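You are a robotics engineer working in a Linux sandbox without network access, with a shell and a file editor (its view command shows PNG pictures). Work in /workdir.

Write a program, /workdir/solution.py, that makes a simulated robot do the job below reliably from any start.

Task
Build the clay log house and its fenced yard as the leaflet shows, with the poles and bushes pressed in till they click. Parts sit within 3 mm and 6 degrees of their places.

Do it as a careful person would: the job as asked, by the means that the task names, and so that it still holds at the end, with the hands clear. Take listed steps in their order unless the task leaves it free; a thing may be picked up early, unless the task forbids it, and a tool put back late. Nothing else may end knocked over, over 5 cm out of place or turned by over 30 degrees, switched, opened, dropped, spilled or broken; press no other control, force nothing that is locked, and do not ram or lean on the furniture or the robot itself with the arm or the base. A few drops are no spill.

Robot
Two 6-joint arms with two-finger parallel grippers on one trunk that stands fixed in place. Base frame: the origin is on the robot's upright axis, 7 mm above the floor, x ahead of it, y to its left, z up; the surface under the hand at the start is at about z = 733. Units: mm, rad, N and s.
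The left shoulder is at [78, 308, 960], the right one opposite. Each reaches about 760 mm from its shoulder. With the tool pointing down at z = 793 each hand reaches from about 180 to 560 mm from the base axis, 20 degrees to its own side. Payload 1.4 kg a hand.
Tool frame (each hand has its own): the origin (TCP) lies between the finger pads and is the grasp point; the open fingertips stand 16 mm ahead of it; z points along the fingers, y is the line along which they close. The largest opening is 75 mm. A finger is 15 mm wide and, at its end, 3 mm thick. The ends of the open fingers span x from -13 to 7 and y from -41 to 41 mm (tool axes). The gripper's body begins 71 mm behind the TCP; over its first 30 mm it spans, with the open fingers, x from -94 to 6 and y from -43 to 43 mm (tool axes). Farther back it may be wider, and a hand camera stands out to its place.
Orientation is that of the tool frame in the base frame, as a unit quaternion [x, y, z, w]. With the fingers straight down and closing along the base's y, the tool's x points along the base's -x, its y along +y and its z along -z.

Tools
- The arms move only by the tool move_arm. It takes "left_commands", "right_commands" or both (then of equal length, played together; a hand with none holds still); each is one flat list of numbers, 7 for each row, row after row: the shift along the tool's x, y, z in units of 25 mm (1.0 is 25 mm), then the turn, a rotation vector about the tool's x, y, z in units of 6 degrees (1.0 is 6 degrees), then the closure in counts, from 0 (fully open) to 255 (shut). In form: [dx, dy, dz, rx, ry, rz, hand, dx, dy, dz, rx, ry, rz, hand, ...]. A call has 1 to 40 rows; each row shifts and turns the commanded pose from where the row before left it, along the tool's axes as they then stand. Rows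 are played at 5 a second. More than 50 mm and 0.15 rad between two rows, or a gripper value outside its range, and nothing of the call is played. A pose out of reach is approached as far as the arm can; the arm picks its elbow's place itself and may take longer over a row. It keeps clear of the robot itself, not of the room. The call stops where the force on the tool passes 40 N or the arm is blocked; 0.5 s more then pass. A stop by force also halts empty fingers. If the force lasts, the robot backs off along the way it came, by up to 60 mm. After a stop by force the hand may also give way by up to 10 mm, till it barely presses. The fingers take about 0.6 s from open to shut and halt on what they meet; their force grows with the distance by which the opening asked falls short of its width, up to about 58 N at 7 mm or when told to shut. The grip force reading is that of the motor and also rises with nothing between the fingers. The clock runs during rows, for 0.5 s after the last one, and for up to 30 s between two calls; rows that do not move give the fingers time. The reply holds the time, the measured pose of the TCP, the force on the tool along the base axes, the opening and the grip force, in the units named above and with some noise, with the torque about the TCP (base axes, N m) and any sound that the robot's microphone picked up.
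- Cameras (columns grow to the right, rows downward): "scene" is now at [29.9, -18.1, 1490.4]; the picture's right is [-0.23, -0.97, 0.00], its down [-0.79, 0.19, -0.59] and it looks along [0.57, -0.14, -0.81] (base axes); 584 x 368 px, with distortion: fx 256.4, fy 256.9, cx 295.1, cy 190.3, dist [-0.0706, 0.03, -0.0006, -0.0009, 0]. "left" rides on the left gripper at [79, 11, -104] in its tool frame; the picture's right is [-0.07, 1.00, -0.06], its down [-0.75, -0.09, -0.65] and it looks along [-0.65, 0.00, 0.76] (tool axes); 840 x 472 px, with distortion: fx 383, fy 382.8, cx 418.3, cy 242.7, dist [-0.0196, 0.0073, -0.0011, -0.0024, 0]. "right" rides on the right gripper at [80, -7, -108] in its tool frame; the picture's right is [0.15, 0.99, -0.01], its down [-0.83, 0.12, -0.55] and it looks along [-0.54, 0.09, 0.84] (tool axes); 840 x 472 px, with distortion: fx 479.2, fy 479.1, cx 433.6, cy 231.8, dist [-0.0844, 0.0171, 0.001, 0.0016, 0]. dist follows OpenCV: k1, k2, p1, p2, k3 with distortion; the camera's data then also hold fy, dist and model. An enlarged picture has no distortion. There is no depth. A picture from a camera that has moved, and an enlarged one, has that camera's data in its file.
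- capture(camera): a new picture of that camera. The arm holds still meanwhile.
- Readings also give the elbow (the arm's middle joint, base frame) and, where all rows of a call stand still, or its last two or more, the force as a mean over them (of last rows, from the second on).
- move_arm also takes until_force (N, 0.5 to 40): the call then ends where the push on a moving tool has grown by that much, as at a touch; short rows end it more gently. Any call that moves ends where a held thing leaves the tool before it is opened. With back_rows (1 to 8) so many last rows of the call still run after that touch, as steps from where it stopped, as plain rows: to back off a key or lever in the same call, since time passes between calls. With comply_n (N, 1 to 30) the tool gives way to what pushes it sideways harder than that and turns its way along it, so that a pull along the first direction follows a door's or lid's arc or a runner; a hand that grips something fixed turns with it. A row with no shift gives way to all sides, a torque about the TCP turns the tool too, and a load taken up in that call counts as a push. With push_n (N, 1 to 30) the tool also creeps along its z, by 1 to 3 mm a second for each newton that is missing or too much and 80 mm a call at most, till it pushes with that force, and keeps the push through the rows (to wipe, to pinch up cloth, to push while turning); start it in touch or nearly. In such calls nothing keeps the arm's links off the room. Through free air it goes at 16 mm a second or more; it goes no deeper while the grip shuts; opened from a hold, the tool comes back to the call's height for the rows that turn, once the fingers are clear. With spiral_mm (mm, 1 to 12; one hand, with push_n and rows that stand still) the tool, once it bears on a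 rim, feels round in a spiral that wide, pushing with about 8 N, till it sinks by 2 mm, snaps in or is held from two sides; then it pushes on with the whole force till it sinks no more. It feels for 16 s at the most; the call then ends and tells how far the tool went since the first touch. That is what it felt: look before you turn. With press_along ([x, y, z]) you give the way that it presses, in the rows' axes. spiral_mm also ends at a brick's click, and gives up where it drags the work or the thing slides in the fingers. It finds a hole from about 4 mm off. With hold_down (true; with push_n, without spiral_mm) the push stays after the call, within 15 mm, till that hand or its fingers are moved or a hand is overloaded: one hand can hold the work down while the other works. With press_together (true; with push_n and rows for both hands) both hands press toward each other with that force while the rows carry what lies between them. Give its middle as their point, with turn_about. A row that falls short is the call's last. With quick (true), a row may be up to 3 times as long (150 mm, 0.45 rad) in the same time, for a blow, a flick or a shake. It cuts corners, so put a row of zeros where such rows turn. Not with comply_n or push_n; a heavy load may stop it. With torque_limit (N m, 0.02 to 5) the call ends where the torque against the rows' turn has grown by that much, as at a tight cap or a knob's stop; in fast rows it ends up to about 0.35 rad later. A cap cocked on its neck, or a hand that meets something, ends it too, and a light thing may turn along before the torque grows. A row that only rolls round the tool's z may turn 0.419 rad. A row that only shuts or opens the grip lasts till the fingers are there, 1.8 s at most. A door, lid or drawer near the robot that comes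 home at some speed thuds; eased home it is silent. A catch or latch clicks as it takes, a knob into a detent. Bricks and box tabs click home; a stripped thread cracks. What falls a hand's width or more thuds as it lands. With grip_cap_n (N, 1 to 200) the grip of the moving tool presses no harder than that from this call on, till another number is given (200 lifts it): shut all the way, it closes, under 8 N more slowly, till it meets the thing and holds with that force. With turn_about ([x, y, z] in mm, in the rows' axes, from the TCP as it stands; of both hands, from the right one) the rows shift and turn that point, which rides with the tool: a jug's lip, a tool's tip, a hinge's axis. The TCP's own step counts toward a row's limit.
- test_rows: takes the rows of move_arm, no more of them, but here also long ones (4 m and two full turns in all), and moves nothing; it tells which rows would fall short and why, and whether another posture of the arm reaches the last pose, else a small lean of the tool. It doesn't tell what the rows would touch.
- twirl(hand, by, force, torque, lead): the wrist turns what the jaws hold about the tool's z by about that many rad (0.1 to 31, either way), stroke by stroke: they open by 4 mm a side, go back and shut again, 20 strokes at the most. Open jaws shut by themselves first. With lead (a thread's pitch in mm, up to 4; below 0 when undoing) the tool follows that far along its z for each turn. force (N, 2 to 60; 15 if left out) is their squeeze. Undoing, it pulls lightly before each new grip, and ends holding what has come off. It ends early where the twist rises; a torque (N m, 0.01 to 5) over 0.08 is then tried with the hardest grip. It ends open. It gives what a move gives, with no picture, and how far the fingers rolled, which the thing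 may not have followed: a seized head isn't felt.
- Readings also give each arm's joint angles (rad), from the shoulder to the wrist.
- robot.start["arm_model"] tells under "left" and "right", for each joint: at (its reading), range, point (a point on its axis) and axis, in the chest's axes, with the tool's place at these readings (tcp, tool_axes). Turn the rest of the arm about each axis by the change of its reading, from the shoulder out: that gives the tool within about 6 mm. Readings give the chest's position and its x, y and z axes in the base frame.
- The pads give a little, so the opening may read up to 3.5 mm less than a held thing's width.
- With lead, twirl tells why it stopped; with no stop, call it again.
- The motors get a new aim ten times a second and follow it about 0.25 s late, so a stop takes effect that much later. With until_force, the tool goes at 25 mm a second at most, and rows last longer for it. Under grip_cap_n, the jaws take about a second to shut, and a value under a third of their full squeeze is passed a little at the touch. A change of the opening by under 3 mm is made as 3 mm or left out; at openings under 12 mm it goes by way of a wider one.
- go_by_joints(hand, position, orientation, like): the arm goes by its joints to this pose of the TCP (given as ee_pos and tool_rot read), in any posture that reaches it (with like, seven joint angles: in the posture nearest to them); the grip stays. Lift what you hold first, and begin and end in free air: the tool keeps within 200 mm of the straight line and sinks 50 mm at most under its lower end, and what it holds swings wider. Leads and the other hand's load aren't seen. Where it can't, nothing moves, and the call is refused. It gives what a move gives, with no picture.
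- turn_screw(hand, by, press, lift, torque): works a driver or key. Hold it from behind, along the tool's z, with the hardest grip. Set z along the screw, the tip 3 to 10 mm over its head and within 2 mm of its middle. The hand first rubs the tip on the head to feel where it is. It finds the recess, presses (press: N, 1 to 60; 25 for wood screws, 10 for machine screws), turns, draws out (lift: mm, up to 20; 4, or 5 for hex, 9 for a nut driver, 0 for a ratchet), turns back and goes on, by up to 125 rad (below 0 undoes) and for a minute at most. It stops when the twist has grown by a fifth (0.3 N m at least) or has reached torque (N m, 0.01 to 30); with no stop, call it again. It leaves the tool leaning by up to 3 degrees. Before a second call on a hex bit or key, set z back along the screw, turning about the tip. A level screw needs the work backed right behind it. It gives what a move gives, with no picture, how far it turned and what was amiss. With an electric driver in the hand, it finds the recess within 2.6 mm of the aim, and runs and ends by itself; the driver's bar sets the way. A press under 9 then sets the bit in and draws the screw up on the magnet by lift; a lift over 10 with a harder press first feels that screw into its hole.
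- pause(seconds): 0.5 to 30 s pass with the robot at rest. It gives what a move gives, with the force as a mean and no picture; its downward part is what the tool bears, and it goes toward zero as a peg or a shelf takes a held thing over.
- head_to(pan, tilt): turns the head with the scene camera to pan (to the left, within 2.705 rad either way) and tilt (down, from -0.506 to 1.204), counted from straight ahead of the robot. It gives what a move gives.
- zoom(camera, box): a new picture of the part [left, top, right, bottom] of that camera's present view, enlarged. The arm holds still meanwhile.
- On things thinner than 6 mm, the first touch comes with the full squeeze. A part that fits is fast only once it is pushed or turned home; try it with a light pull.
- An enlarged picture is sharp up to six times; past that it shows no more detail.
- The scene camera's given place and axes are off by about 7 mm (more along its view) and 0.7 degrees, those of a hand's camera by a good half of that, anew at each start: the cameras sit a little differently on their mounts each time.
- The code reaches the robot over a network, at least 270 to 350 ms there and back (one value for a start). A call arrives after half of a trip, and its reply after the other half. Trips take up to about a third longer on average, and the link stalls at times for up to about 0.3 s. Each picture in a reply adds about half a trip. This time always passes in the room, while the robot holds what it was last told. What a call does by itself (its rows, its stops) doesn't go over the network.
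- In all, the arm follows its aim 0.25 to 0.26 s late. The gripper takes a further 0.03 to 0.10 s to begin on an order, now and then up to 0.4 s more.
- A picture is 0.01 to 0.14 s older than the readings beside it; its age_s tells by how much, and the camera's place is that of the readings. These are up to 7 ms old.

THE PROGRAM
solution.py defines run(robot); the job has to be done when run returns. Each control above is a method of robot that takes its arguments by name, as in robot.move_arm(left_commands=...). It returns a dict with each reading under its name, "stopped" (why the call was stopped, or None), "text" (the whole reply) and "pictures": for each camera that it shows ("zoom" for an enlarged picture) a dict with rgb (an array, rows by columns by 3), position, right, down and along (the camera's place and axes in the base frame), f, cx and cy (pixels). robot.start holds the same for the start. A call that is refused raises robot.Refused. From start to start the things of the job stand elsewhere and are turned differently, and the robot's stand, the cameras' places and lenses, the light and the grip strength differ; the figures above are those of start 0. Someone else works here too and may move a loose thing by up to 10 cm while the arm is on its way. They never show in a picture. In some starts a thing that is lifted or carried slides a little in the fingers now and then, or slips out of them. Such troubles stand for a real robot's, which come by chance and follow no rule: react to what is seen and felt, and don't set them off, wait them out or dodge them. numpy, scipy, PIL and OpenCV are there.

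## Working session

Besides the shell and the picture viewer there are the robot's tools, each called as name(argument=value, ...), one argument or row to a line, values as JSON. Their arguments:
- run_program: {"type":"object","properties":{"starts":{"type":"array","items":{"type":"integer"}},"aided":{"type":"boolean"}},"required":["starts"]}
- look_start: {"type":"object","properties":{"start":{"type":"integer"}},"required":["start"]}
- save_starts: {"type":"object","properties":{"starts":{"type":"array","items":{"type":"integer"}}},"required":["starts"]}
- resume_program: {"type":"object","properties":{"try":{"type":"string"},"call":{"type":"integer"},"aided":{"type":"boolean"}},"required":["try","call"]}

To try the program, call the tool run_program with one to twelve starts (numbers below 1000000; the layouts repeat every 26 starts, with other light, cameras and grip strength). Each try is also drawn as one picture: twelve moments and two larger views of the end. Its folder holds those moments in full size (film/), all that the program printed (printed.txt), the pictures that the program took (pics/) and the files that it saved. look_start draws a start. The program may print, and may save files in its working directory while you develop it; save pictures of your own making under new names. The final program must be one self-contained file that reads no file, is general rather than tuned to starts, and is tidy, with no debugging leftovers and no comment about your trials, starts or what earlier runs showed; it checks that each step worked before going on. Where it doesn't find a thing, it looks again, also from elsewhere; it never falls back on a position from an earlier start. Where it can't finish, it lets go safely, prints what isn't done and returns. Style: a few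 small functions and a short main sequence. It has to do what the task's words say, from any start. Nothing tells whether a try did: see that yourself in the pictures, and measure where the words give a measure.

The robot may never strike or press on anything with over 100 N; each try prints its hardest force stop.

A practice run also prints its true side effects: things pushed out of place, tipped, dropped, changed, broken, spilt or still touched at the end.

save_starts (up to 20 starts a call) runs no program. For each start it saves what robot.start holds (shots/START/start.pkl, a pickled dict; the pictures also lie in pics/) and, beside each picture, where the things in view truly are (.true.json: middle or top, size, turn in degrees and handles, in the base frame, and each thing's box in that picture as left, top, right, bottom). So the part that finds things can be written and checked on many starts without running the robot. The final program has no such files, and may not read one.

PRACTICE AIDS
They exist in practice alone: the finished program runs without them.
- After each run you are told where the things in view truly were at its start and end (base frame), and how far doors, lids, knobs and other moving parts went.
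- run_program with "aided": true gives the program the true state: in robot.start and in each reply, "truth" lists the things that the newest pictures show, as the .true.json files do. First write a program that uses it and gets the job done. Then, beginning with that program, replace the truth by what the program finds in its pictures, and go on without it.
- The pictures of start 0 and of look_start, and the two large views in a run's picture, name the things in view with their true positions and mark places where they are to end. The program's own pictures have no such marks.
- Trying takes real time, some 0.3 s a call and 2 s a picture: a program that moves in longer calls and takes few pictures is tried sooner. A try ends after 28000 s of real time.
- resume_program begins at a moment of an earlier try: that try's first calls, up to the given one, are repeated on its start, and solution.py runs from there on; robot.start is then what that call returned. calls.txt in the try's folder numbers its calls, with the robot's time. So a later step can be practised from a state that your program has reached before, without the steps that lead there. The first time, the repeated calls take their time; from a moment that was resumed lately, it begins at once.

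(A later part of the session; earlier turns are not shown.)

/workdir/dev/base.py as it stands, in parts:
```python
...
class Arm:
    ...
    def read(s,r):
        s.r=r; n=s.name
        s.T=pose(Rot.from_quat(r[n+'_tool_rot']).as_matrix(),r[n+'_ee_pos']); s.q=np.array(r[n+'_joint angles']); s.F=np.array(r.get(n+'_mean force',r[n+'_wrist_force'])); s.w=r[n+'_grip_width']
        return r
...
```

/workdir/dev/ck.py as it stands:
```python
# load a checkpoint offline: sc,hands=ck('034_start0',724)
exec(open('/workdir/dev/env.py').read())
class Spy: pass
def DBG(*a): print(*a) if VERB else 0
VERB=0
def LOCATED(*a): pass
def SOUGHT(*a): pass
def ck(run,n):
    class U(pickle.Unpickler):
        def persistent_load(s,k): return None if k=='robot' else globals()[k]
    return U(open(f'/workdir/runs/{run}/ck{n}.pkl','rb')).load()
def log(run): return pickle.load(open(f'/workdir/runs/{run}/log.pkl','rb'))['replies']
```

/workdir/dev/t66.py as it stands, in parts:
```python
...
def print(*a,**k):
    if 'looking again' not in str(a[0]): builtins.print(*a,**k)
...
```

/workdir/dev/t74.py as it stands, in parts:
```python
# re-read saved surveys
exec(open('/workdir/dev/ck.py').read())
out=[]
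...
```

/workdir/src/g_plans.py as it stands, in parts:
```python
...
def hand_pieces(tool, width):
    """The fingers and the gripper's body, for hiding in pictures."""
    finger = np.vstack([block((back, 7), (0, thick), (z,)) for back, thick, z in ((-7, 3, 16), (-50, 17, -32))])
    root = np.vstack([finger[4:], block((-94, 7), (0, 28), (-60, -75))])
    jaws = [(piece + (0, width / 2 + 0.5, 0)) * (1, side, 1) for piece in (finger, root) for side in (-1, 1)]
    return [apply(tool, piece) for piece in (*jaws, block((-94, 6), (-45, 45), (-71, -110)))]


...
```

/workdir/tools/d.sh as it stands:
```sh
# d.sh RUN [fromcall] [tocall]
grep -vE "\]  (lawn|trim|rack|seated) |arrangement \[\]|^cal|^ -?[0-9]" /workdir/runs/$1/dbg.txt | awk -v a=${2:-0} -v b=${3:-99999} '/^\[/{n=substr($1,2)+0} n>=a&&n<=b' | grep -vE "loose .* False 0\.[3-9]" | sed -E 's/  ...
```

run_program(
  starts=[20,21,22,23,24,25,104,107,108,115,117,118],
)

```text
start 20: the program ran to its end; ended at 1452 s after 951 calls; force stops 0; side effects: none; picture: runs/051_start20/film.png
truly, at the start (base frame, mm): log house lawn middle [474.0, 17.0, 788.0], turned -77.0 degrees; lower side wall middle [382.0, 419.0, 772.0], turned 86.0 degrees; lower side wall middle [374.0, 283.0, 772.0], turned 86.0 degrees; doorway wall middle [431.0, 280.0, 772.0], turned -94.0 degrees; plain end wall middle [440.0, 415.0, 772.0], turned -95.0 degrees; window wall middle [498.0, 412.0, 768.0], turned 86.0 degrees; window wall middle [489.0, 276.0, 768.0], turned 86.0 degrees; log gable middle [556.0, 408.0, 786.0], turned 86.0 degrees; log gable middle [547.0, 272.0, 786.0], turned 86.0 degrees; plank door middle [566.0, -351.0, 771.0], turned 108.0 degrees; ridge beam middle [492.0, -341.0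, 767.0], turned -124.0 degrees; roof half middle [582.0, -163.0, 794.0], turned -74.0 degrees; roof half middle [620.0, -295.0, 794.0], turned 106.0 degrees; long fence middle [513.0, -166.0, 775.0], turned 106.0 degrees; long fence middle [542.0, -267.0, 775.0], turned 106.0 degrees; short fence middle [457.0, -164.0, 775.0], turned 105.0 degrees
truly, at the end (base frame, mm): log house lawn middle [376.0, -16.0, 788.0], turned -79.0 degrees; lower side wall middle [405.0, 33.0, 785.0], turned 11.0 degrees; lower side wall middle [421.0, -50.0, 785.0], turned -169.0 degrees; doorway wall middle [380.0, -15.0, 785.0], turned -79.0 degrees; plain end wall middle [446.0, -2.0, 785.0], turned 101.0 degrees; window wall middle [421.0, -51.0, 817.0], turned 11.0 degrees; window wall middle [405.0, 32.0, 817.0], turned -170.0 degrees; log gable middle [446.0, -3.0, 835.0], turned -79.0 degrees; log gable middle [380.0, -15.0, 835.0], turned 101.0 degrees; plank door middle [380.0, -15.0, 776.0], turned -79.0 degrees; ridge beam middle [413.0, -9.0, 865.0], turned -170.0 degrees; roof half middle [387.0, -14.0, 856.0], turned -80.0 degrees; roof half middle [438.0, -4.0, 856.0], turned 100.0 degrees; long fence middle [349.0, 62.0, 780.0], turned -169.0 degrees; long fence middle [380.0, -99.0, 780.0], turned 11.0 degrees; short fence middle [299.0, -75.0, 780.0], turned -79.0 degrees
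the bush has slid too far in the fingers; looking again
the gable is not made out; looking again
real s 2391 cpu 287

start 21: the program ran to its end; ended at 1558 s after 988 calls; force stops 0; side effects: none; picture: runs/051_start21/film.png
truly, at the start (base frame, mm): log house lawn middle [558.0, 90.0, 778.0], turned -76.0 degrees; lower side wall middle [376.0, 464.0, 762.0], turned 104.0 degrees; lower side wall middle [409.0, 333.0, 762.0], turned 104.0 degrees; doorway wall middle [465.0, 347.0, 762.0], turned -76.0 degrees; plain end wall middle [432.0, 479.0, 762.0], turned -76.0 degrees; window wall middle [488.0, 493.0, 757.0], turned 104.0 degrees; window wall middle [521.0, 361.0, 757.0], turned 104.0 degrees; log gable middle [545.0, 507.0, 776.0], turned 104.0 degrees; log gable middle [578.0, 375.0, 776.0], turned 104.0 degrees; plank door middle [583.0, -306.0, 761.0], turned 109.0 degrees; ridge beam middle [410.0, -92.0, 755.0], turned 123.0 degrees; roof half middle [590.0, -117.0, 784.0], turned 106.0 degrees; roof half middle [676.0, -274.0, 777.0], turned 138.0 degrees; long fence middle [522.0, -123.0, 764.0], turned 109.0 degrees; long fence middle [555.0, -222.0, 764.0], turned 109.0 degrees; short fence middle [465.0, -124.0, 764.0], turned 109.0 degrees
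truly, at the end (base frame, mm): log house lawn middle [363.0, 1.0, 778.0], turned -83.0 degrees; lower side wall middle [395.0, 47.0, 775.0], turned 7.0 degrees; lower side wall middle [405.0, -36.0, 775.0], turned -173.0 degrees; doorway wall middle [367.0, 2.0, 775.0], turned -83.0 degrees; plain end wall middle [433.0, 10.0, 775.0], turned -83.0 degrees; window wall middle [395.0, 48.0, 806.0], turned 7.0 degrees; window wall middle [406.0, -36.0, 806.0], turned 7.0 degrees; log gable middle [434.0, 10.0, 824.0], turned -83.0 degrees; log gable middle [368.0, 1.0, 824.0], turned 97.0 degrees; plank door middle [367.0, 1.0, 766.0], turned -82.0 degrees; ridge beam middle [401.0, 5.0, 854.0], turned -173.0 degrees; roof half middle [375.0, 2.0, 845.0], turned -83.0 degrees; roof half middle [426.0, 9.0, 845.0], turned 97.0 degrees; long fence middle [341.0, 81.0, 769.0], turned -174.0 degrees; long fence middle [360.0, -82.0, 769.0], turned -173.0 degrees; short fence middle [282.0, -52.0, 769.0], turned -83.0 degrees
the lawn has moved; looking again
the fingers miss the door; looking again
stopped (right hand): the held thing left the tool; the commanded pose is now the measured one; looking again
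stopped in row 7 (right hand): the held thing left the tool; the commanded pose is now the measured one; looking again
real s 2535 cpu 393

start 22: the program ran to its end; ended at 980 s after 485 calls; force stops 0; side effects: none; picture: runs/051_start22/film.png
truly, at the start (base frame, mm): log house lawn middle [479.0, -147.0, 785.0], turned -103.0 degrees; lower side wall middle [441.0, 223.0, 769.0], turned 74.0 degrees; lower side wall middle [403.0, 92.0, 769.0], turned 74.0 degrees; doorway wall middle [692.0, 171.0, 764.0], turned -96.0 degrees; plain end wall middle [458.0, 76.0, 769.0], turned 74.0 degrees; window wall middle [553.0, 190.0, 764.0], turned 73.0 degrees; window wall middle [514.0, 60.0, 764.0], turned 74.0 degrees; log gable middle [608.0, 174.0, 783.0], turned 74.0 degrees; log gable middle [565.0, 28.0, 783.0], turned 74.0 degrees; plank door middle [389.0, -578.0, 768.0], turned 77.0 degrees; ridge beam middle [346.0, -534.0, 763.0], turned 74.0 degrees; roof half middle [488.0, -401.0, 789.0], turned 78.0 degrees; roof half middle [496.0, -551.0, 784.0], turned -5.0 degrees; long fence middle [442.0, -392.0, 771.0], turned 74.0 degrees; long fence middle [414.0, -493.0, 771.0], turned 74.0 degrees; short fence middle [395.0, -361.0, 771.0], turned 74.0 degrees
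truly, at the end (base frame, mm): log house lawn middle [346.0, -30.0, 785.0], turned -114.0 degrees; lower side wall middle [398.0, -7.0, 782.0], turned -24.0 degrees; lower side wall middle [363.0, -83.0, 782.0], turned -24.0 degrees; doorway wall middle [692.0, 171.0, 764.0], turned -96.0 degrees; plain end wall middle [399.0, 155.0, 769.0], turned 72.0 degrees; window wall middle [496.0, 262.0, 764.0], turned 71.0 degrees; window wall middle [453.0, 133.0, 764.0], turned 71.0 degrees; log gable middle [557.0, 260.0, 783.0], turned 70.0 degrees; log gable middle [503.0, 101.0, 783.0], turned 72.0 degrees; plank door middle [350.0, -32.0, 773.0], turned -114.0 degrees; ridge beam middle [318.0, -527.0, 763.0], turned 74.0 degrees; roof half middle [508.0, -252.0, 778.0], turned 150.0 degrees; roof half middle [523.0, -152.0, 778.0], turned 150.0 degrees; long fence middle [415.0, -386.0, 771.0], turned 74.0 degrees; long fence middle [386.0, -487.0, 771.0], turned 74.0 degrees; short fence middle [368.0, -355.0, 771.0], turned 74.0 degrees
no doorway wall can be brought to its place; looking again
no doorway wall can be brought to its place; looking again
no doorway wall can be brought to its place; looking again
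no doorway wall can be brought to its place; looking again
no doorway wall can be brought to its place; looking again
the bush is not where it was; looking again
no doorway wall can be brought to its place; looking again
no doorway wall can be brought to its place; looking again
Not built: doorway wall, plain end wall, short fence, short fence, long fence, long fence, bush, bush, pole, pole, window wall, window wall, gable, gable, beam, roof half, roof half
real s 1944 cpu 556

start 23: the program ran to its end; ended at 1371 s after 730 calls; force stops 0; side effects: none; picture: runs/051_start23/film.png
truly, at the start (base frame, mm): log house lawn middle [531.0, -28.0, 781.0], turned -113.0 degrees; lower side wall middle [415.0, -238.0, 765.0], turned 71.0 degrees; lower side wall middle [524.0, -275.0, 765.0], turned 71.0 degrees; doorway wall middle [425.0, -385.0, 765.0], turned -109.0 degrees; plain end wall middle [470.0, -256.0, 765.0], turned -109.0 degrees; window wall middle [371.0, -366.0, 760.0], turned 71.0 degrees; window wall middle [680.0, 276.0, 755.0], turned -98.0 degrees; log gable middle [579.0, -294.0, 779.0], turned 71.0 degrees; log gable middle [535.0, -423.0, 779.0], turned -108.0 degrees; plank door middle [549.0, 175.0, 764.0], turned 90.0 degrees; ridge beam middle [309.0, -193.0, 747.0], turned 90.0 degrees; roof half middle [603.0, 358.0, 787.0], turned 80.0 degrees; roof half middle [616.0, 214.0, 787.0], turned 90.0 degrees; long fence middle [550.0, 368.0, 767.0], turned 90.0 degrees; long fence middle [550.0, 263.0, 767.0], turned 90.0 degrees; short fence middle [496.0, 385.0, 767.0], turned 90.0 degrees
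truly, at the end (base frame, mm): log house lawn middle [360.0, 10.0, 781.0], turned -122.0 degrees; lower side wall middle [414.0, 26.0, 778.0], turned -32.0 degrees; lower side wall middle [370.0, -46.0, 778.0], turned -32.0 degrees; doorway wall middle [364.0, 7.0, 778.0], turned -122.0 degrees; plain end wall middle [420.0, -28.0, 778.0], turned -122.0 degrees; window wall middle [415.0, 25.0, 809.0], turned -32.0 degrees; window wall middle [679.0, 237.0, 755.0], turned -96.0 degrees; log gable middle [575.0, -292.0, 779.0], turned 72.0 degrees; log gable middle [533.0, -421.0, 779.0], turned -108.0 degrees; plank door middle [364.0, 7.0, 769.0], turned 58.0 degrees; ridge beam middle [309.0, -193.0, 747.0], turned 90.0 degrees; roof half middle [293.0, 416.0, 774.0], turned 60.0 degrees; roof half middle [585.0, 215.0, 787.0], turned 91.0 degrees; long fence middle [307.0, -53.0, 772.0], turned -32.0 degrees; long fence middle [394.0, 86.0, 772.0], turned 148.0 degrees; short fence middle [310.0, 92.0, 772.0], turned 58.0 degrees
no window wall can be brought to its place; looking again
no window wall can be brought to its place; looking again
no window wall can be brought to its place; looking again
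no window wall can be brought to its place; looking again
no window wall can be brought to its place; looking again
no window wall can be brought to its place; looking again
no window wall can be brought to its place; looking again
no window wall can be brought to its place; looking again
Not built: window wall, gable, gable, beam, roof half, roof half
real s 2291 cpu 541

start 24: the program ran to its end; ended at 1470 s after 957 calls; force stops 0; side effects: none; picture: runs/051_start24/film.png
truly, at the start (base frame, mm): log house lawn middle [462.0, 188.0, 773.0], turned -99.0 degrees; lower side wall middle [420.0, 588.0, 757.0], turned 90.0 degrees; lower side wall middle [305.0, 458.0, 757.0], turned 91.0 degrees; doorway wall middle [362.0, 588.0, 757.0], turned 90.0 degrees; plain end wall middle [363.0, 452.0, 757.0], turned 90.0 degrees; window wall middle [304.0, 587.0, 752.0], turned 90.0 degrees; window wall middle [434.0, 328.0, 747.0], turned 14.0 degrees; log gable middle [478.0, 588.0, 770.0], turned 90.0 degrees; log gable middle [479.0, 452.0, 770.0], turned 90.0 degrees; plank door middle [610.0, -212.0, 756.0], turned 106.0 degrees; ridge beam middle [358.0, -130.0, 739.0], turned 11.0 degrees; roof half middle [621.0, -18.0, 778.0], turned 98.0 degrees; roof half middle [669.0, -163.0, 778.0], turned 103.0 degrees; long fence middle [557.0, -26.0, 759.0], turned 106.0 degrees; long fence middle [586.0, -127.0, 759.0], turned 106.0 degrees; short fence middle [500.0, -25.0, 759.0], turned -74.0 degrees
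truly, at the end (base frame, mm): log house lawn middle [466.0, 134.0, 773.0], turned -113.0 degrees; lower side wall middle [484.0, 81.0, 770.0], turned -23.0 degrees; lower side wall middle [517.0, 158.0, 770.0], turned -23.0 degrees; doorway wall middle [470.0, 132.0, 770.0], turned -113.0 degrees; plain end wall middle [531.0, 106.0, 770.0], turned -113.0 degrees; window wall middle [484.0, 80.0, 801.0], turned -23.0 degrees; window wall middle [517.0, 158.0, 801.0], turned -23.0 degrees; log gable middle [531.0, 106.0, 819.0], turned -113.0 degrees; log gable middle [470.0, 132.0, 819.0], turned -113.0 degrees; plank door middle [472.0, 131.0, 761.0], turned -113.0 degrees; roof half middle [476.0, 129.0, 840.0], turned -113.0 degrees; roof half middle [523.0, 110.0, 840.0], turned 67.0 degrees; long fence middle [486.0, 214.0, 764.0], turned 157.0 degrees; long fence middle [423.0, 63.0, 764.0], turned -23.0 degrees; short fence middle [370.0, 128.0, 764.0], turned -113.0 degrees; short fence middle [405.0, 209.0, 768.0], turned 81.0 degrees
the beam cannot be laid aside
real s 2660 cpu 229

start 25: the program ran to its end; ended at 1313 s after 853 calls; force stops 0; side effects: none; picture: runs/051_start25/film.png
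truly, at the start (base frame, mm): log house lawn middle [480.0, 43.0, 783.0], turned -1.0 degrees; lower side wall middle [436.0, 389.0, 767.0], turned 102.0 degrees; lower side wall middle [462.0, 256.0, 767.0], turned 101.0 degrees; doorway wall middle [519.0, 267.0, 767.0], turned -79.0 degrees; plain end wall middle [493.0, 400.0, 767.0], turned -79.0 degrees; window wall middle [550.0, 411.0, 762.0], turned 101.0 degrees; window wall middle [576.0, 278.0, 762.0], turned 101.0 degrees; log gable middle [607.0, 422.0, 781.0], turned 101.0 degrees; log gable middle [632.0, 289.0, 781.0], turned 101.0 degrees; plank door middle [518.0, -368.0, 766.0], turned 86.0 degrees; ridge beam middle [258.0, -267.0, 749.0], turned 124.0 degrees; roof half middle [587.0, -212.0, 788.0], turned 78.0 degrees; roof half middle [605.0, -373.0, 782.0], turned -175.0 degrees; long fence middle [533.0, -176.0, 769.0], turned 86.0 degrees; long fence middle [524.0, -280.0, 769.0], turned 86.0 degrees; short fence middle [480.0, -155.0, 769.0], turned 86.0 degrees
truly, at the end (base frame, mm): log house lawn middle [359.0, -14.0, 783.0], turned -9.0 degrees; lower side wall middle [323.0, 30.0, 780.0], turned 81.0 degrees; lower side wall middle [406.0, 18.0, 780.0], turned 81.0 degrees; doorway wall middle [359.0, -8.0, 780.0], turned -9.0 degrees; plain end wall middle [370.0, 57.0, 780.0], turned -9.0 degrees; window wall middle [407.0, 17.0, 811.0], turned 81.0 degrees; window wall middle [323.0, 31.0, 811.0], turned 81.0 degrees; log gable middle [359.0, -9.0, 829.0], turned -8.0 degrees; log gable middle [371.0, 56.0, 829.0], turned -9.0 degrees; plank door middle [360.0, -9.0, 771.0], turned -9.0 degrees; ridge beam middle [365.0, 24.0, 859.0], turned 80.0 degrees; roof half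 middle [360.0, -1.0, 850.0], turned -10.0 degrees; roof half middle [369.0, 49.0, 850.0], turned 170.0 degrees; long fence middle [438.0, -39.0, 774.0], turned 81.0 degrees; long fence middle [276.0, -13.0, 774.0], turned -99.0 degrees; short fence middle [388.0, -105.0, 774.0], turned -9.0 degrees
real s 2070 cpu 202

start 104: the program ran to its end; ended at 1395 s after 946 calls; force stops 0; side effects: none; picture: runs/051_start104/film.png
truly, at the start (base frame, mm): log house lawn middle [485.0, -78.0, 783.0], turned -102.0 degrees; lower side wall middle [561.0, -435.0, 767.0], turned -91.0 degrees; lower side wall middle [447.0, -298.0, 767.0], turned -91.0 degrees; doorway wall middle [464.0, 363.0, 762.0], turned 7.0 degrees; plain end wall middle [505.0, -298.0, 767.0], turned -91.0 degrees; window wall middle [445.0, -434.0, 762.0], turned -91.0 degrees; window wall middle [563.0, -299.0, 762.0], turned -91.0 degrees; log gable middle [387.0, -433.0, 780.0], turned -89.0 degrees; log gable middle [389.0, -297.0, 780.0], turned 89.0 degrees; plank door middle [520.0, 302.0, 766.0], turned -92.0 degrees; ridge beam middle [212.0, -451.0, 749.0], turned -20.0 degrees; roof half middle [450.0, 119.0, 788.0], turned -102.0 degrees; roof half middle [468.0, 266.0, 788.0], turned -97.0 degrees; long fence middle [511.0, 109.0, 769.0], turned -92.0 degrees; long fence middle [516.0, 214.0, 769.0], turned -92.0 degrees; short fence middle [565.0, 90.0, 769.0], turned -92.0 degrees
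truly, at the end (base frame, mm): log house lawn middle [352.0, -4.0, 783.0], turned -111.0 degrees; lower side wall middle [372.0, -57.0, 780.0], turned -21.0 degrees; lower side wall middle [402.0, 22.0, 780.0], turned 159.0 degrees; doorway wall middle [356.0, -6.0, 780.0], turned -111.0 degrees; plain end wall middle [418.0, -29.0, 780.0], turned -111.0 degrees; window wall middle [403.0, 22.0, 811.0], turned -21.0 degrees; window wall middle [372.0, -57.0, 811.0], turned 159.0 degrees; log gable middle [357.0, -5.0, 829.0], turned 68.0 degrees; plank door middle [356.0, -5.0, 771.0], turned 69.0 degrees; ridge beam middle [377.0, -13.0, 859.0], turned 158.0 degrees; roof half middle [363.0, -8.0, 850.0], turned -112.0 degrees; roof half middle [411.0, -27.0, 850.0], turned 68.0 degrees; long fence middle [311.0, -76.0, 774.0], turned -21.0 degrees; long fence middle [370.0, 77.0, 774.0], turned -21.0 degrees; short fence middle [256.0, -13.0, 774.0], turned 69.0 degrees; short fence middle [287.0, 67.0, 774.0], turned 69.0 degrees
real s 2494 cpu 226

start 107: the program ran to its end; ended at 1704 s after 1076 calls; force stops 0; side effects: none; picture: runs/051_start107/film.png
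truly, at the start (base frame, mm): log house lawn middle [538.0, 120.0, 770.0], turned -87.0 degrees; lower side wall middle [362.0, 433.0, 754.0], turned 119.0 degrees; lower side wall middle [463.0, 489.0, 754.0], turned 119.0 degrees; doorway wall middle [479.0, 342.0, 754.0], turned -61.0 degrees; plain end wall middle [412.0, 461.0, 754.0], turned -61.0 degrees; window wall middle [428.0, 314.0, 750.0], turned 119.0 degrees; window wall middle [529.0, 370.0, 750.0], turned 119.0 degrees; log gable middle [514.0, 517.0, 768.0], turned 119.0 degrees; log gable middle [574.0, 410.0, 768.0], turned -61.0 degrees; plank door middle [582.0, -269.0, 753.0], turned 88.0 degrees; ridge beam middle [519.0, -262.0, 749.0], turned -146.0 degrees; roof half middle [645.0, -107.0, 776.0], turned 96.0 degrees; roof half middle [687.0, -270.0, 769.0], turned 8.0 degrees; long fence middle [588.0, -77.0, 757.0], turned 88.0 degrees; long fence middle [585.0, -181.0, 757.0], turned 88.0 degrees; short fence middle [535.0, -58.0, 757.0], turned 88.0 degrees
truly, at the end (base frame, mm): log house lawn middle [536.0, 93.0, 770.0], turned -93.0 degrees; lower side wall middle [575.0, 133.0, 767.0], turned 177.0 degrees; lower side wall middle [571.0, 49.0, 767.0], turned 177.0 degrees; doorway wall middle [540.0, 93.0, 767.0], turned -92.0 degrees; plain end wall middle [606.0, 90.0, 767.0], turned -93.0 degrees; window wall middle [572.0, 49.0, 799.0], turned 177.0 degrees; window wall middle [575.0, 133.0, 799.0], turned 177.0 degrees; log gable middle [540.0, 92.0, 817.0], turned 87.0 degrees; log gable middle [606.0, 89.0, 817.0], turned -93.0 degrees; plank door middle [540.0, 92.0, 758.0], turned -93.0 degrees; ridge beam middle [573.0, 91.0, 846.0], turned 177.0 degrees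; roof half middle [598.0, 90.0, 838.0], turned 87.0 degrees; roof half middle [547.0, 92.0, 838.0], turned -93.0 degrees; long fence middle [520.0, 12.0, 762.0], turned -3.0 degrees; long fence middle [527.0, 175.0, 762.0], turned -3.0 degrees; short fence middle [451.0, 139.0, 762.0], turned 88.0 degrees
the fingers miss the bush; looking again
the fingers miss the long fence; looking again
real s 2989 cpu 298

start 108: the program ran to its end; ended at 1514 s after 996 calls; force stops 0; side effects: none; picture: runs/051_start108/film.png
truly, at the start (base frame, mm): log house lawn middle [540.0, 164.0, 787.0], turned 174.0 degrees; lower side wall middle [624.0, -200.0, 771.0], turned -92.0 degrees; lower side wall middle [511.0, -61.0, 771.0], turned -92.0 degrees; doorway wall middle [377.0, 403.0, 766.0], turned 88.0 degrees; plain end wall middle [569.0, -62.0, 771.0], turned -92.0 degrees; window wall middle [508.0, -197.0, 766.0], turned -92.0 degrees; window wall middle [627.0, -64.0, 766.0], turned -92.0 degrees; log gable middle [450.0, -195.0, 785.0], turned -92.0 degrees; log gable middle [453.0, -59.0, 785.0], turned -92.0 degrees; plank door middle [502.0, 554.0, 770.0], turned -95.0 degrees; ridge beam middle [297.0, -61.0, 753.0], turned -8.0 degrees; roof half middle [421.0, 384.0, 792.0], turned -97.0 degrees; roof half middle [433.0, 521.0, 792.0], turned -95.0 degrees; long fence middle [486.0, 362.0, 773.0], turned -95.0 degrees; long fence middle [495.0, 467.0, 773.0], turned -95.0 degrees; short fence middle [538.0, 341.0, 773.0], turned -95.0 degrees
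truly, at the end (base frame, mm): log house lawn middle [494.0, 134.0, 787.0], turned 170.0 degrees; lower side wall middle [528.0, 89.0, 784.0], turned -100.0 degrees; lower side wall middle [446.0, 104.0, 784.0], turned -100.0 degrees; doorway wall middle [493.0, 130.0, 784.0], turned -10.0 degrees; plain end wall middle [481.0, 64.0, 784.0], turned 170.0 degrees; window wall middle [445.0, 104.0, 815.0], turned -100.0 degrees; window wall middle [528.0, 89.0, 815.0], turned -100.0 degrees; plank door middle [493.0, 130.0, 775.0], turned 170.0 degrees; ridge beam middle [487.0, 98.0, 863.0], turned -100.0 degrees; roof half middle [492.0, 122.0, 854.0], turned 170.0 degrees; roof half middle [482.0, 71.0, 854.0], turned -10.0 degrees; long fence middle [415.0, 160.0, 778.0], turned -100.0 degrees; long fence middle [577.0, 132.0, 778.0], turned 80.0 degrees; short fence middle [551.0, 211.0, 778.0], turned -10.0 degrees; short fence middle [467.0, 226.0, 778.0], turned 170.0 degrees; corner pole middle [560.0, 37.0, 792.0], turned -75.0 degrees
real s 2511 cpu 245

start 115: the program ran to its end; ended at 1497 s after 987 calls; force stops 0; side effects: none; picture: runs/051_start115/film.png
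truly, at the start (base frame, mm): log house lawn middle [492.0, 231.0, 778.0], turned -66.0 degrees; lower side wall middle [276.0, 508.0, 762.0], turned 127.0 degrees; lower side wall middle [359.0, 400.0, 762.0], turned 127.0 degrees; doorway wall middle [322.0, 543.0, 762.0], turned 127.0 degrees; plain end wall middle [396.0, 446.0, 762.0], turned 127.0 degrees; window wall middle [368.0, 578.0, 758.0], turned 128.0 degrees; window wall middle [451.0, 470.0, 758.0], turned 127.0 degrees; log gable middle [414.0, 614.0, 776.0], turned 127.0 degrees; log gable middle [497.0, 506.0, 776.0], turned 127.0 degrees; plank door middle [559.0, -172.0, 761.0], turned 104.0 degrees; ridge beam middle [454.0, -135.0, 757.0], turned 117.0 degrees; roof half middle [580.0, 8.0, 784.0], turned 105.0 degrees; roof half middle [638.0, -134.0, 777.0], turned -137.0 degrees; long fence middle [511.0, 15.0, 764.0], turned 104.0 degrees; long fence middle [537.0, -87.0, 764.0], turned 104.0 degrees; short fence middle [455.0, 18.0, 764.0], turned 104.0 degrees
truly, at the end (base frame, mm): log house lawn middle [347.0, 173.0, 778.0], turned -73.0 degrees; lower side wall middle [395.0, 144.0, 775.0], turned -163.0 degrees; lower side wall middle [370.0, 224.0, 775.0], turned -163.0 degrees; doorway wall middle [352.0, 175.0, 775.0], turned 107.0 degrees; plain end wall middle [414.0, 194.0, 775.0], turned 107.0 degrees; window wall middle [370.0, 225.0, 806.0], turned -163.0 degrees; window wall middle [396.0, 144.0, 806.0], turned -163.0 degrees; log gable middle [415.0, 194.0, 825.0], turned 107.0 degrees; log gable middle [352.0, 174.0, 825.0], turned 107.0 degrees; plank door middle [351.0, 174.0, 766.0], turned 107.0 degrees; ridge beam middle [382.0, 184.0, 854.0], turned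 -163.0 degrees; roof half middle [407.0, 191.0, 845.0], turned 107.0 degrees; roof half middle [358.0, 176.0, 845.0], turned -73.0 degrees; long fence middle [359.0, 91.0, 769.0], turned 17.0 degrees; long fence middle [311.0, 248.0, 769.0], turned 17.0 degrees; short fence middle [277.0, 106.0, 769.0], turned -73.0 degrees
the roof half cannot be laid aside
real s 2611 cpu 212

start 117: the program ran to its end; ended at 1203 s after 814 calls; force stops 0; side effects: none; picture: runs/051_start117/film.png
truly, at the start (base frame, mm): log house lawn middle [543.0, -115.0, 783.0], turned -130.0 degrees; lower side wall middle [651.0, 220.0, 767.0], turned 60.0 degrees; lower side wall middle [581.0, 103.0, 767.0], turned 59.0 degrees; doorway wall middle [531.0, 133.0, 767.0], turned -121.0 degrees; plain end wall middle [602.0, 250.0, 767.0], turned -121.0 degrees; window wall middle [552.0, 280.0, 762.0], turned -121.0 degrees; window wall middle [482.0, 163.0, 762.0], turned 59.0 degrees; log gable middle [701.0, 190.0, 780.0], turned 59.0 degrees; log gable middle [631.0, 73.0, 780.0], turned 59.0 degrees; plank door middle [422.0, -511.0, 766.0], turned 77.0 degrees; ridge beam middle [332.0, -319.0, 762.0], turned 78.0 degrees; roof half middle [546.0, -348.0, 788.0], turned 74.0 degrees; roof half middle [527.0, -485.0, 782.0], turned 176.0 degrees; long fence middle [467.0, -323.0, 769.0], turned 77.0 degrees; long fence middle [443.0, -425.0, 769.0], turned 77.0 degrees; short fence middle [419.0, -294.0, 769.0], turned 77.0 degrees
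truly, at the end (base frame, mm): log house lawn middle [340.0, -11.0, 783.0], turned -130.0 degrees; lower side wall middle [342.0, -67.0, 780.0], turned -39.0 degrees; lower side wall middle [396.0, -3.0, 780.0], turned -40.0 degrees; doorway wall middle [343.0, -14.0, 780.0], turned 50.0 degrees; plain end wall middle [394.0, -56.0, 780.0], turned 50.0 degrees; window wall middle [342.0, -67.0, 811.0], turned 140.0 degrees; window wall middle [396.0, -3.0, 811.0], turned -40.0 degrees; log gable middle [394.0, -57.0, 829.0], turned -130.0 degrees; log gable middle [343.0, -14.0, 829.0], turned -130.0 degrees; plank door middle [344.0, -14.0, 771.0], turned -130.0 degrees; ridge beam middle [368.0, -34.0, 859.0], turned -40.0 degrees; roof half middle [349.0, -18.0, 850.0], turned -130.0 degrees; roof half middle [388.0, -52.0, 850.0], turned 50.0 degrees; long fence middle [384.0, 60.0, 774.0], turned 140.0 degrees; long fence middle [278.0, -66.0, 774.0], turned 140.0 degrees; short fence middle [302.0, 77.0, 774.0], turned -130.0 degrees
real s 2065 cpu 196

start 118: the program ran to its end; ended at 1357 s after 889 calls; force stops 0; side effects: none; picture: runs/051_start118/film.png
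truly, at the start (base frame, mm): log house lawn middle [566.0, -15.0, 778.0], turned -108.0 degrees; lower side wall middle [499.0, -255.0, 762.0], turned 86.0 degrees; lower side wall middle [490.0, -391.0, 762.0], turned 86.0 degrees; doorway wall middle [557.0, -259.0, 762.0], turned 86.0 degrees; plain end wall middle [548.0, -395.0, 762.0], turned 86.0 degrees; window wall middle [615.0, -263.0, 758.0], turned 86.0 degrees; window wall middle [606.0, -399.0, 758.0], turned 86.0 degrees; log gable middle [673.0, -267.0, 776.0], turned 86.0 degrees; log gable middle [663.0, -403.0, 776.0], turned 86.0 degrees; plank door middle [512.0, 175.0, 761.0], turned 91.0 degrees; ridge beam middle [420.0, -270.0, 744.0], turned -42.0 degrees; roof half middle [575.0, 362.0, 784.0], turned -77.0 degrees; roof half middle [567.0, 220.0, 784.0], turned -90.0 degrees; long fence middle [508.0, 368.0, 765.0], turned 91.0 degrees; long fence middle [510.0, 263.0, 765.0], turned 91.0 degrees; short fence middle [454.0, 384.0, 765.0], turned 91.0 degrees
truly, at the end (base frame, mm): log house lawn middle [363.0, 15.0, 778.0], turned -108.0 degrees; lower side wall middle [413.0, 43.0, 775.0], turned -19.0 degrees; lower side wall middle [386.0, -37.0, 775.0], turned 162.0 degrees; doorway wall middle [368.0, 14.0, 775.0], turned 71.0 degrees; plain end wall middle [431.0, -7.0, 775.0], turned 71.0 degrees; window wall middle [386.0, -36.0, 807.0], turned -18.0 degrees; window wall middle [413.0, 44.0, 807.0], turned -18.0 degrees; log gable middle [431.0, -6.0, 825.0], turned 72.0 degrees; log gable middle [368.0, 14.0, 825.0], turned -108.0 degrees; plank door middle [368.0, 14.0, 766.0], turned 72.0 degrees; ridge beam middle [400.0, 4.0, 855.0], turned 162.0 degrees; roof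 half middle [375.0, 12.0, 846.0], turned -108.0 degrees; roof half middle [422.0, -4.0, 846.0], turned 72.0 degrees; long fence middle [378.0, 97.0, 770.0], turned 161.0 degrees; long fence middle [326.0, -58.0, 770.0], turned -18.0 degrees; short fence middle [295.0, 83.0, 770.0], turned -109.0 degrees
the bush has slid too far in the fingers; looking again
real s 2242 cpu 221
```

```bash
cd /workdir && W=170 bash tools/d.sh 051_start24 | grep -E "=====|arrangement|hauled|TROUBLE" | grep -vE "===== (lower|door|plain|short|long|bush|pole|window|gable)"; echo; W=170 bash tools/d.sh 051_start107 | grep -E "=====|arrangement|hauled|TROUBLE" | grep -vE "===== (lower|door|plain|short|long|bush|pole|window|gable)"
```

```text
[64] arrangement [('yard rack', array([-140, -80])), ('lawn', array([-141., -139.]))]
[64] ===== aside beam
[79] ===== aside bush
[95] ===== drag yard rack [-140 -80] left short fence [-140 -80.]
[113] hauled [-140 -80.] [-139.1 -80.3 1.4 -0.6 0.1 -0.6] [3.6, -0.3, 2.8]
[119] arrangement [('yard rack', array([20, -60])), ('lawn', array([-121., -199.]))]
[119] ===== aside beam
[119] ===== drag yard rack [20 -60] right door [20 -60.]
[133] hauled [20 -60.] [21.1 -61.5 1.8 -0.7 -0.6 -0.4] [-3.0, 1.5, 1.3]
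[139] arrangement [('lawn', array([-121., -199.]))]
[139] ===== aside bush
[161] ===== drag lawn [-121.3 -198.9] left dowel [-121.3 -198.9]
[178] hauled [-121.3 -198.9] [-128.7 -202 -1 -0.9 0.9 -1.1] [-2.8, 5.1, -1.4]
[716] ===== beam
[748] ===== roof half
[779] ===== roof half
[817] ===== back [('yard rack', array([111., 137., 0., 0., 0., -2.]))]
[817] ===== drag lawn [23.5 44.1] left short fence [23.5 44.1]
[831] hauled [23.5 44.1] [21.5 42 -1.4 0.5 -0.3 -2.4] [-4.7, -10.5, 0.2]
[838] ===== back [('yard rack', array([111., 137., 0., 0., 0., -2.]))]
[838] ===== push lawn [133.9 44.5]
[851] hauled [133.9 44.5] [151.4 48.8 4 0.2 -3.9 0.8] [-10.1, 1.1, -1.9]
[858] ===== back [('yard rack', array([111., 137., 0., 0., 0., -2.]))]
[858] ===== drag lawn [-19.7 46 ] right short fence [-19.7 46 ]
[867] hauled [-19.7 46 ] [-23.5 37.6 3.9 -0.6 1.9 -0.9] [-0.5, -11.4, 5.6]
[873] ===== back [('yard rack', array([111., 137., 0., 0., 0., -2.]))]
[873] ===== push yard rack [-14.9 46 ]
[879] hauled [-14.9 46 ] [-18.7 52.4 -3.7 1.6 1 0.6] [4.9, -1.9, -1.7]
[886] ===== back [('yard rack', array([130., 87., 0., 0., 0., -2.]))]
[886] ===== drag lawn [-17.4 46.9] left short fence [-17.4 46.9]
[896] hauled [-17.4 46.9] [-10.4 50.3 -1.1 0.8 -1.2 0.3] [5.1, -6.9, 2.5]
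[903] ===== back [('yard rack', array([130., 87., 0., 0., 0., -2.]))]
[903] ===== push yard rack [-8.4 25.8]
[909] hauled [-8.4 25.8] [-11.4 31.7 -3.5 1.5 0.9 0.6] [0.1, -1.0, -1.4]
[916] ===== back [('yard rack', array([139., 58., 0., 0., 0., -2.]))]
[916] ===== drag lawn [-12.3 48.5] left short fence [-12.3 48.5]
[928] hauled [-12.3 48.5] [-1.4 58.5 -2 2 -2 0.6] [7.4, -4.6, -0.6]
[935] ===== back [('yard rack', array([139., 58., 0., 0., 0., -2.]))]
[935] ===== push yard rack [152.1 49.4]
[949] hauled [152.1 49.4] [157.9 50.8 1.5 0.6 -1.1 0.1] [-1.1, 0.3, 0.7]
[956] ===== back []

[64] arrangement [('yard rack', array([-180, -110])), ('lawn', array([-171., -145.]))]
[64] ===== aside roof half
[82] ===== aside bush
[99] TROUBLE Lost('the fingers miss the bush') grasp < take < fetch < clear_lanes < bring_near | 
[123] arrangement [('yard rack', array([-190, -110])), ('lawn', array([-171., -145.]))]
[123] ===== aside bush
[140] ===== aside bush
[164] ===== drag yard rack [-190 -110] right long fence [-190 -110.]
[176] TROUBLE Lost('the fingers miss the long fence') grasp < drag < bring_near | 
[200] arrangement [('yard rack', array([-190, -110])), ('lawn', array([-171., -145.]))]
[200] ===== drag yard rack [-190 -110] right long fence [-190 -110.]
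[219] hauled [-190 -110.] [-189.9 -110.1 -0.9 -0 0.7 -0.3] [2.8, 0.9, -0.4]
[225] arrangement [('lawn', array([-171., -145.]))]
[225] ===== drag lawn [-170.8 -144.7] left dowel [-170.8 -144.7]
[242] hauled [-170.8 -144.7] [-173.1 -147.4 0.1 -1 0.9 0.3] [10.8, 4.1, 3.7]
[248] arrangement [('lawn', array([-4., -23.]))]
[248] ===== drag lawn [-4.1 -22.8] right dowel [-4.1 -22.8]
[255] hauled [-4.1 -22.8] [-7 -22.3 -1 -0.2 0.9 -0.2] [0.2, 9.9, 0.9]
[833] ===== beam
[863] ===== roof half
[890] ===== roof half
[920] ===== back [('yard rack', array([182., 113., 0., 0., 0., -1.]))]
[920] ===== drag lawn [37.9 32.6] left pole [37.9 32.6]
[931] hauled [37.9 32.6] [40.2 34.4 -0.1 1.1 -0.9 0.2] [-5.8, -5.1, -0.8]
[937] ===== back [('yard rack', array([182., 113., 0., 0., 0., -1.]))]
[937] ===== push lawn [96.7 -9.6]
[948] hauled [96.7 -9.6] [109 -9.7 3.4 1.3 -2.4 -0.8] [-9.4, -3.6, -3.0]
[955] ===== back [('yard rack', array([182., 113., 0., 0., 0., -1.]))]
[955] ===== push lawn [35.2 -2.5]
[962] hauled [35.2 -2.5] [31.9 -5.4 4.3 -1.3 -0 -0.5] [-15.7, -3.3, 4.0]
[969] ===== back [('yard rack', array([182., 113., 0., 0., 0., -1.]))]
[969] ===== push lawn [3 59.8]
[977] hauled [3 59.8] [4.6 66.9 3.9 0.7 -1.3 1.1] [-1.4, -8.2, 1.4]
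[984] ===== back [('yard rack', array([182., 113., 0., 0., 0., -1.]))]
[984] ===== push yard rack [0.5 55.6]
[991] hauled [0.5 55.6] [1.5 58.8 -1.5 1.3 0.1 0.3] [2.4, -0.6, -0.4]
[998] ===== back [('yard rack', array([180., 55., 0., 0., 0., -0.]))]
[998] ===== push yard rack [115 -2.]
[1011] hauled [115 -2.] [115 -2.7 1.3 -0.4 -0.8 -0.1] [-3.5, 0.3, 0.7]
[1018] ===== back [('yard rack', array([72., 58., 0., 0., 0., 0.]))]
[1018] ===== push yard rack [38.1 -1 ]
[1024] hauled [38.1 -1 ] [43.2 -0.9 1.8 -0.1 -1.2 0.1] [-0.4, 0.4, 0.4]
[1031] ===== back [('yard rack', array([36., 58., 0., 0., 0., 0.]))]
[1031] ===== drag lawn [9.1 49.2] left long fence [9.1 49.2]
[1041] hauled [9.1 49.2] [9.7 52.3 -1.8 0.9 -0.5 0.9] [-2.3, -9.9, 0.5]
[1048] ===== back [('yard rack', array([36., 58., 0., 0., 0., 0.]))]
[1048] ===== push yard rack [1.3 51.1]
[1055] hauled [1.3 51.1] [0.8 53.8 -2.1 1.1 0.3 0.3] [1.9, -1.1, -0.5]
[1062] ===== back [('yard rack', array([33., 7., 0., 0., 0., 0.]))]
[1062] ===== push yard rack [43.2 -1.1]
[1069] hauled [43.2 -1.1] [47.5 -1.1 2.2 -0.3 -1.5 -0.3] [-3.9, -1.5, 1.0]
[1076] ===== back []
```

View /workdir/runs/051_start24/film.png

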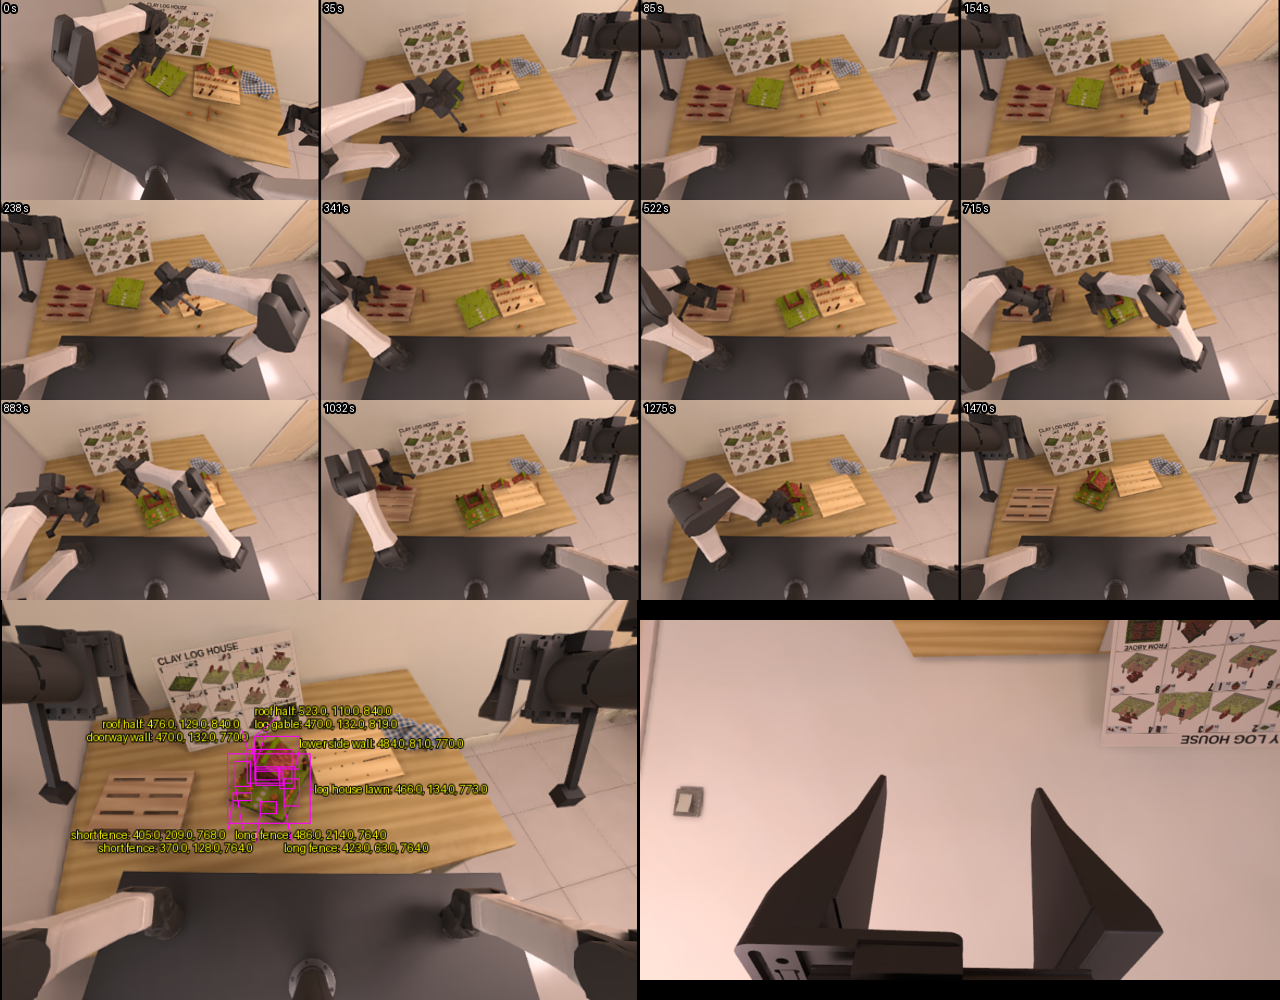

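```bash
cd /workdir && python3 - <<'EOF'
exec(open('/workdir/dev/ck.py').read())
R=log('051_start24'); files=[f for f in sorted(glob.glob('runs/051_start24/pics/*.png'),key=lambda f:int(os.path.basename(f).split('_')[0])) if not os.path.basename(f).startswith('000_')]
k=0; ims=[]
for n,(name,kw,r) in enumerate(R):
    for c in r.get('pictures',{}):
        if n>815 and kw.get('camera')=='scene' and k<len(files):
            im=cv2.imread(files[k]); cv2.putText(im,str(n+1),(5,25),0,.8,(255,255,255),2); ims.append(cv2.resize(im,(467,294)))
        k+=1
print(len(ims),k,len(files)); ims+=[ims[0]*0]*(-len(ims)%4)
cv2.imwrite('v/a.png',np.vstack([np.hstack(ims[i:i+4]) for i in range(0,len(ims),4)]))
EOF
cat dev/t10.py; cat dev/t66.py
```

```text
12 209 209
exec(open('/workdir/dev/mock.py').read())
if sys.argv[1]=='f': fast()
for s in map(int,sys.argv[2:]):
    t=time.time(); OUT.clear(); NC.clear(); sc,hands=mock(s); RESTORE=lambda r:(sc,hands)
    try: run(None)
    except Trouble as e: OUT.append('FAIL '+str(e)+' '+'<'.join(f.name for f in traceback.extract_tb(e.__traceback__)[:3:-1])); pickle.dump(([dict(kind=p.kind,pose=p.pose) for p in [sc.lawn]+sc.racks+sc.parts],sc.built),open(f'/tmp/fail{s}.pkl','wb'))
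    print(s,' '.join(OUT),len(sc.built),f'{time.time()-t:.0f}s',dict(NC) if sys.argv[1]!='f' else '',flush=True)
# mock with sloppy drags and jittered layouts
exec(open('/workdir/dev/mock.py').read())
fast(); TRIES=8
_sh=shove
def clash(sc,b): return any(overlap(footprint([b]),footprint([o])) for o in [sc.lawn]+sc.racks if o is not b)
def jitter(sc,b,xy,yaw):
    old=b.pose; riders=sc.riders(b); loose=[p for p in sc.parts if not any(p in sc.riders(r) for r in sc.racks)]
    for k in (1,.7,.4,0):
        new=nudged(old,np.r_[xy*k,0,0,0,yaw*k]); g=footprint([Thing(b.kind,new)])
        if not any(overlap(g,footprint([o])) for o in [sc.lawn]+sc.racks+loose if o is not b): break
    sc.move(b,new)
def shove(hand,board,way):
    _sh(hand,board,way); jitter(hand.scene,board,-way*RS.uniform(0,.2)+RS.normal(0,5,2),RS.normal(0,2+norm(way)/25))
import builtins
def print(*a,**k):
    if 'looking again' not in str(a[0]): builtins.print(*a,**k)
for s in map(int,sys.argv[1:]):
    t=time.time(); OUT.clear(); sc,hands=mock(s%20); RS=np.random.RandomState(s); RESTORE=lambda r:(sc,hands)
    for b in [sc.lawn]+sc.racks: jitter(sc,b,RS.normal(0,12,2),RS.normal(0,20 if b is sc.lawn else 6))
    sc.homes={r.kind:r.pose for r in sc.racks+[sc.lawn]}; yaw=heading(sc.lawn.pose[:,0])
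    try: run(None)
    except Exception as e: OUT.append('FAIL '+repr(e)+' '+'<'.join(f.name for f in traceback.extract_tb(e.__traceback__)[:3:-1]))
    print(s,f'yaw {yaw:.0f}',' '.join(OUT),len(sc.built),f'{time.time()-t:.0f}s',flush=True)
```

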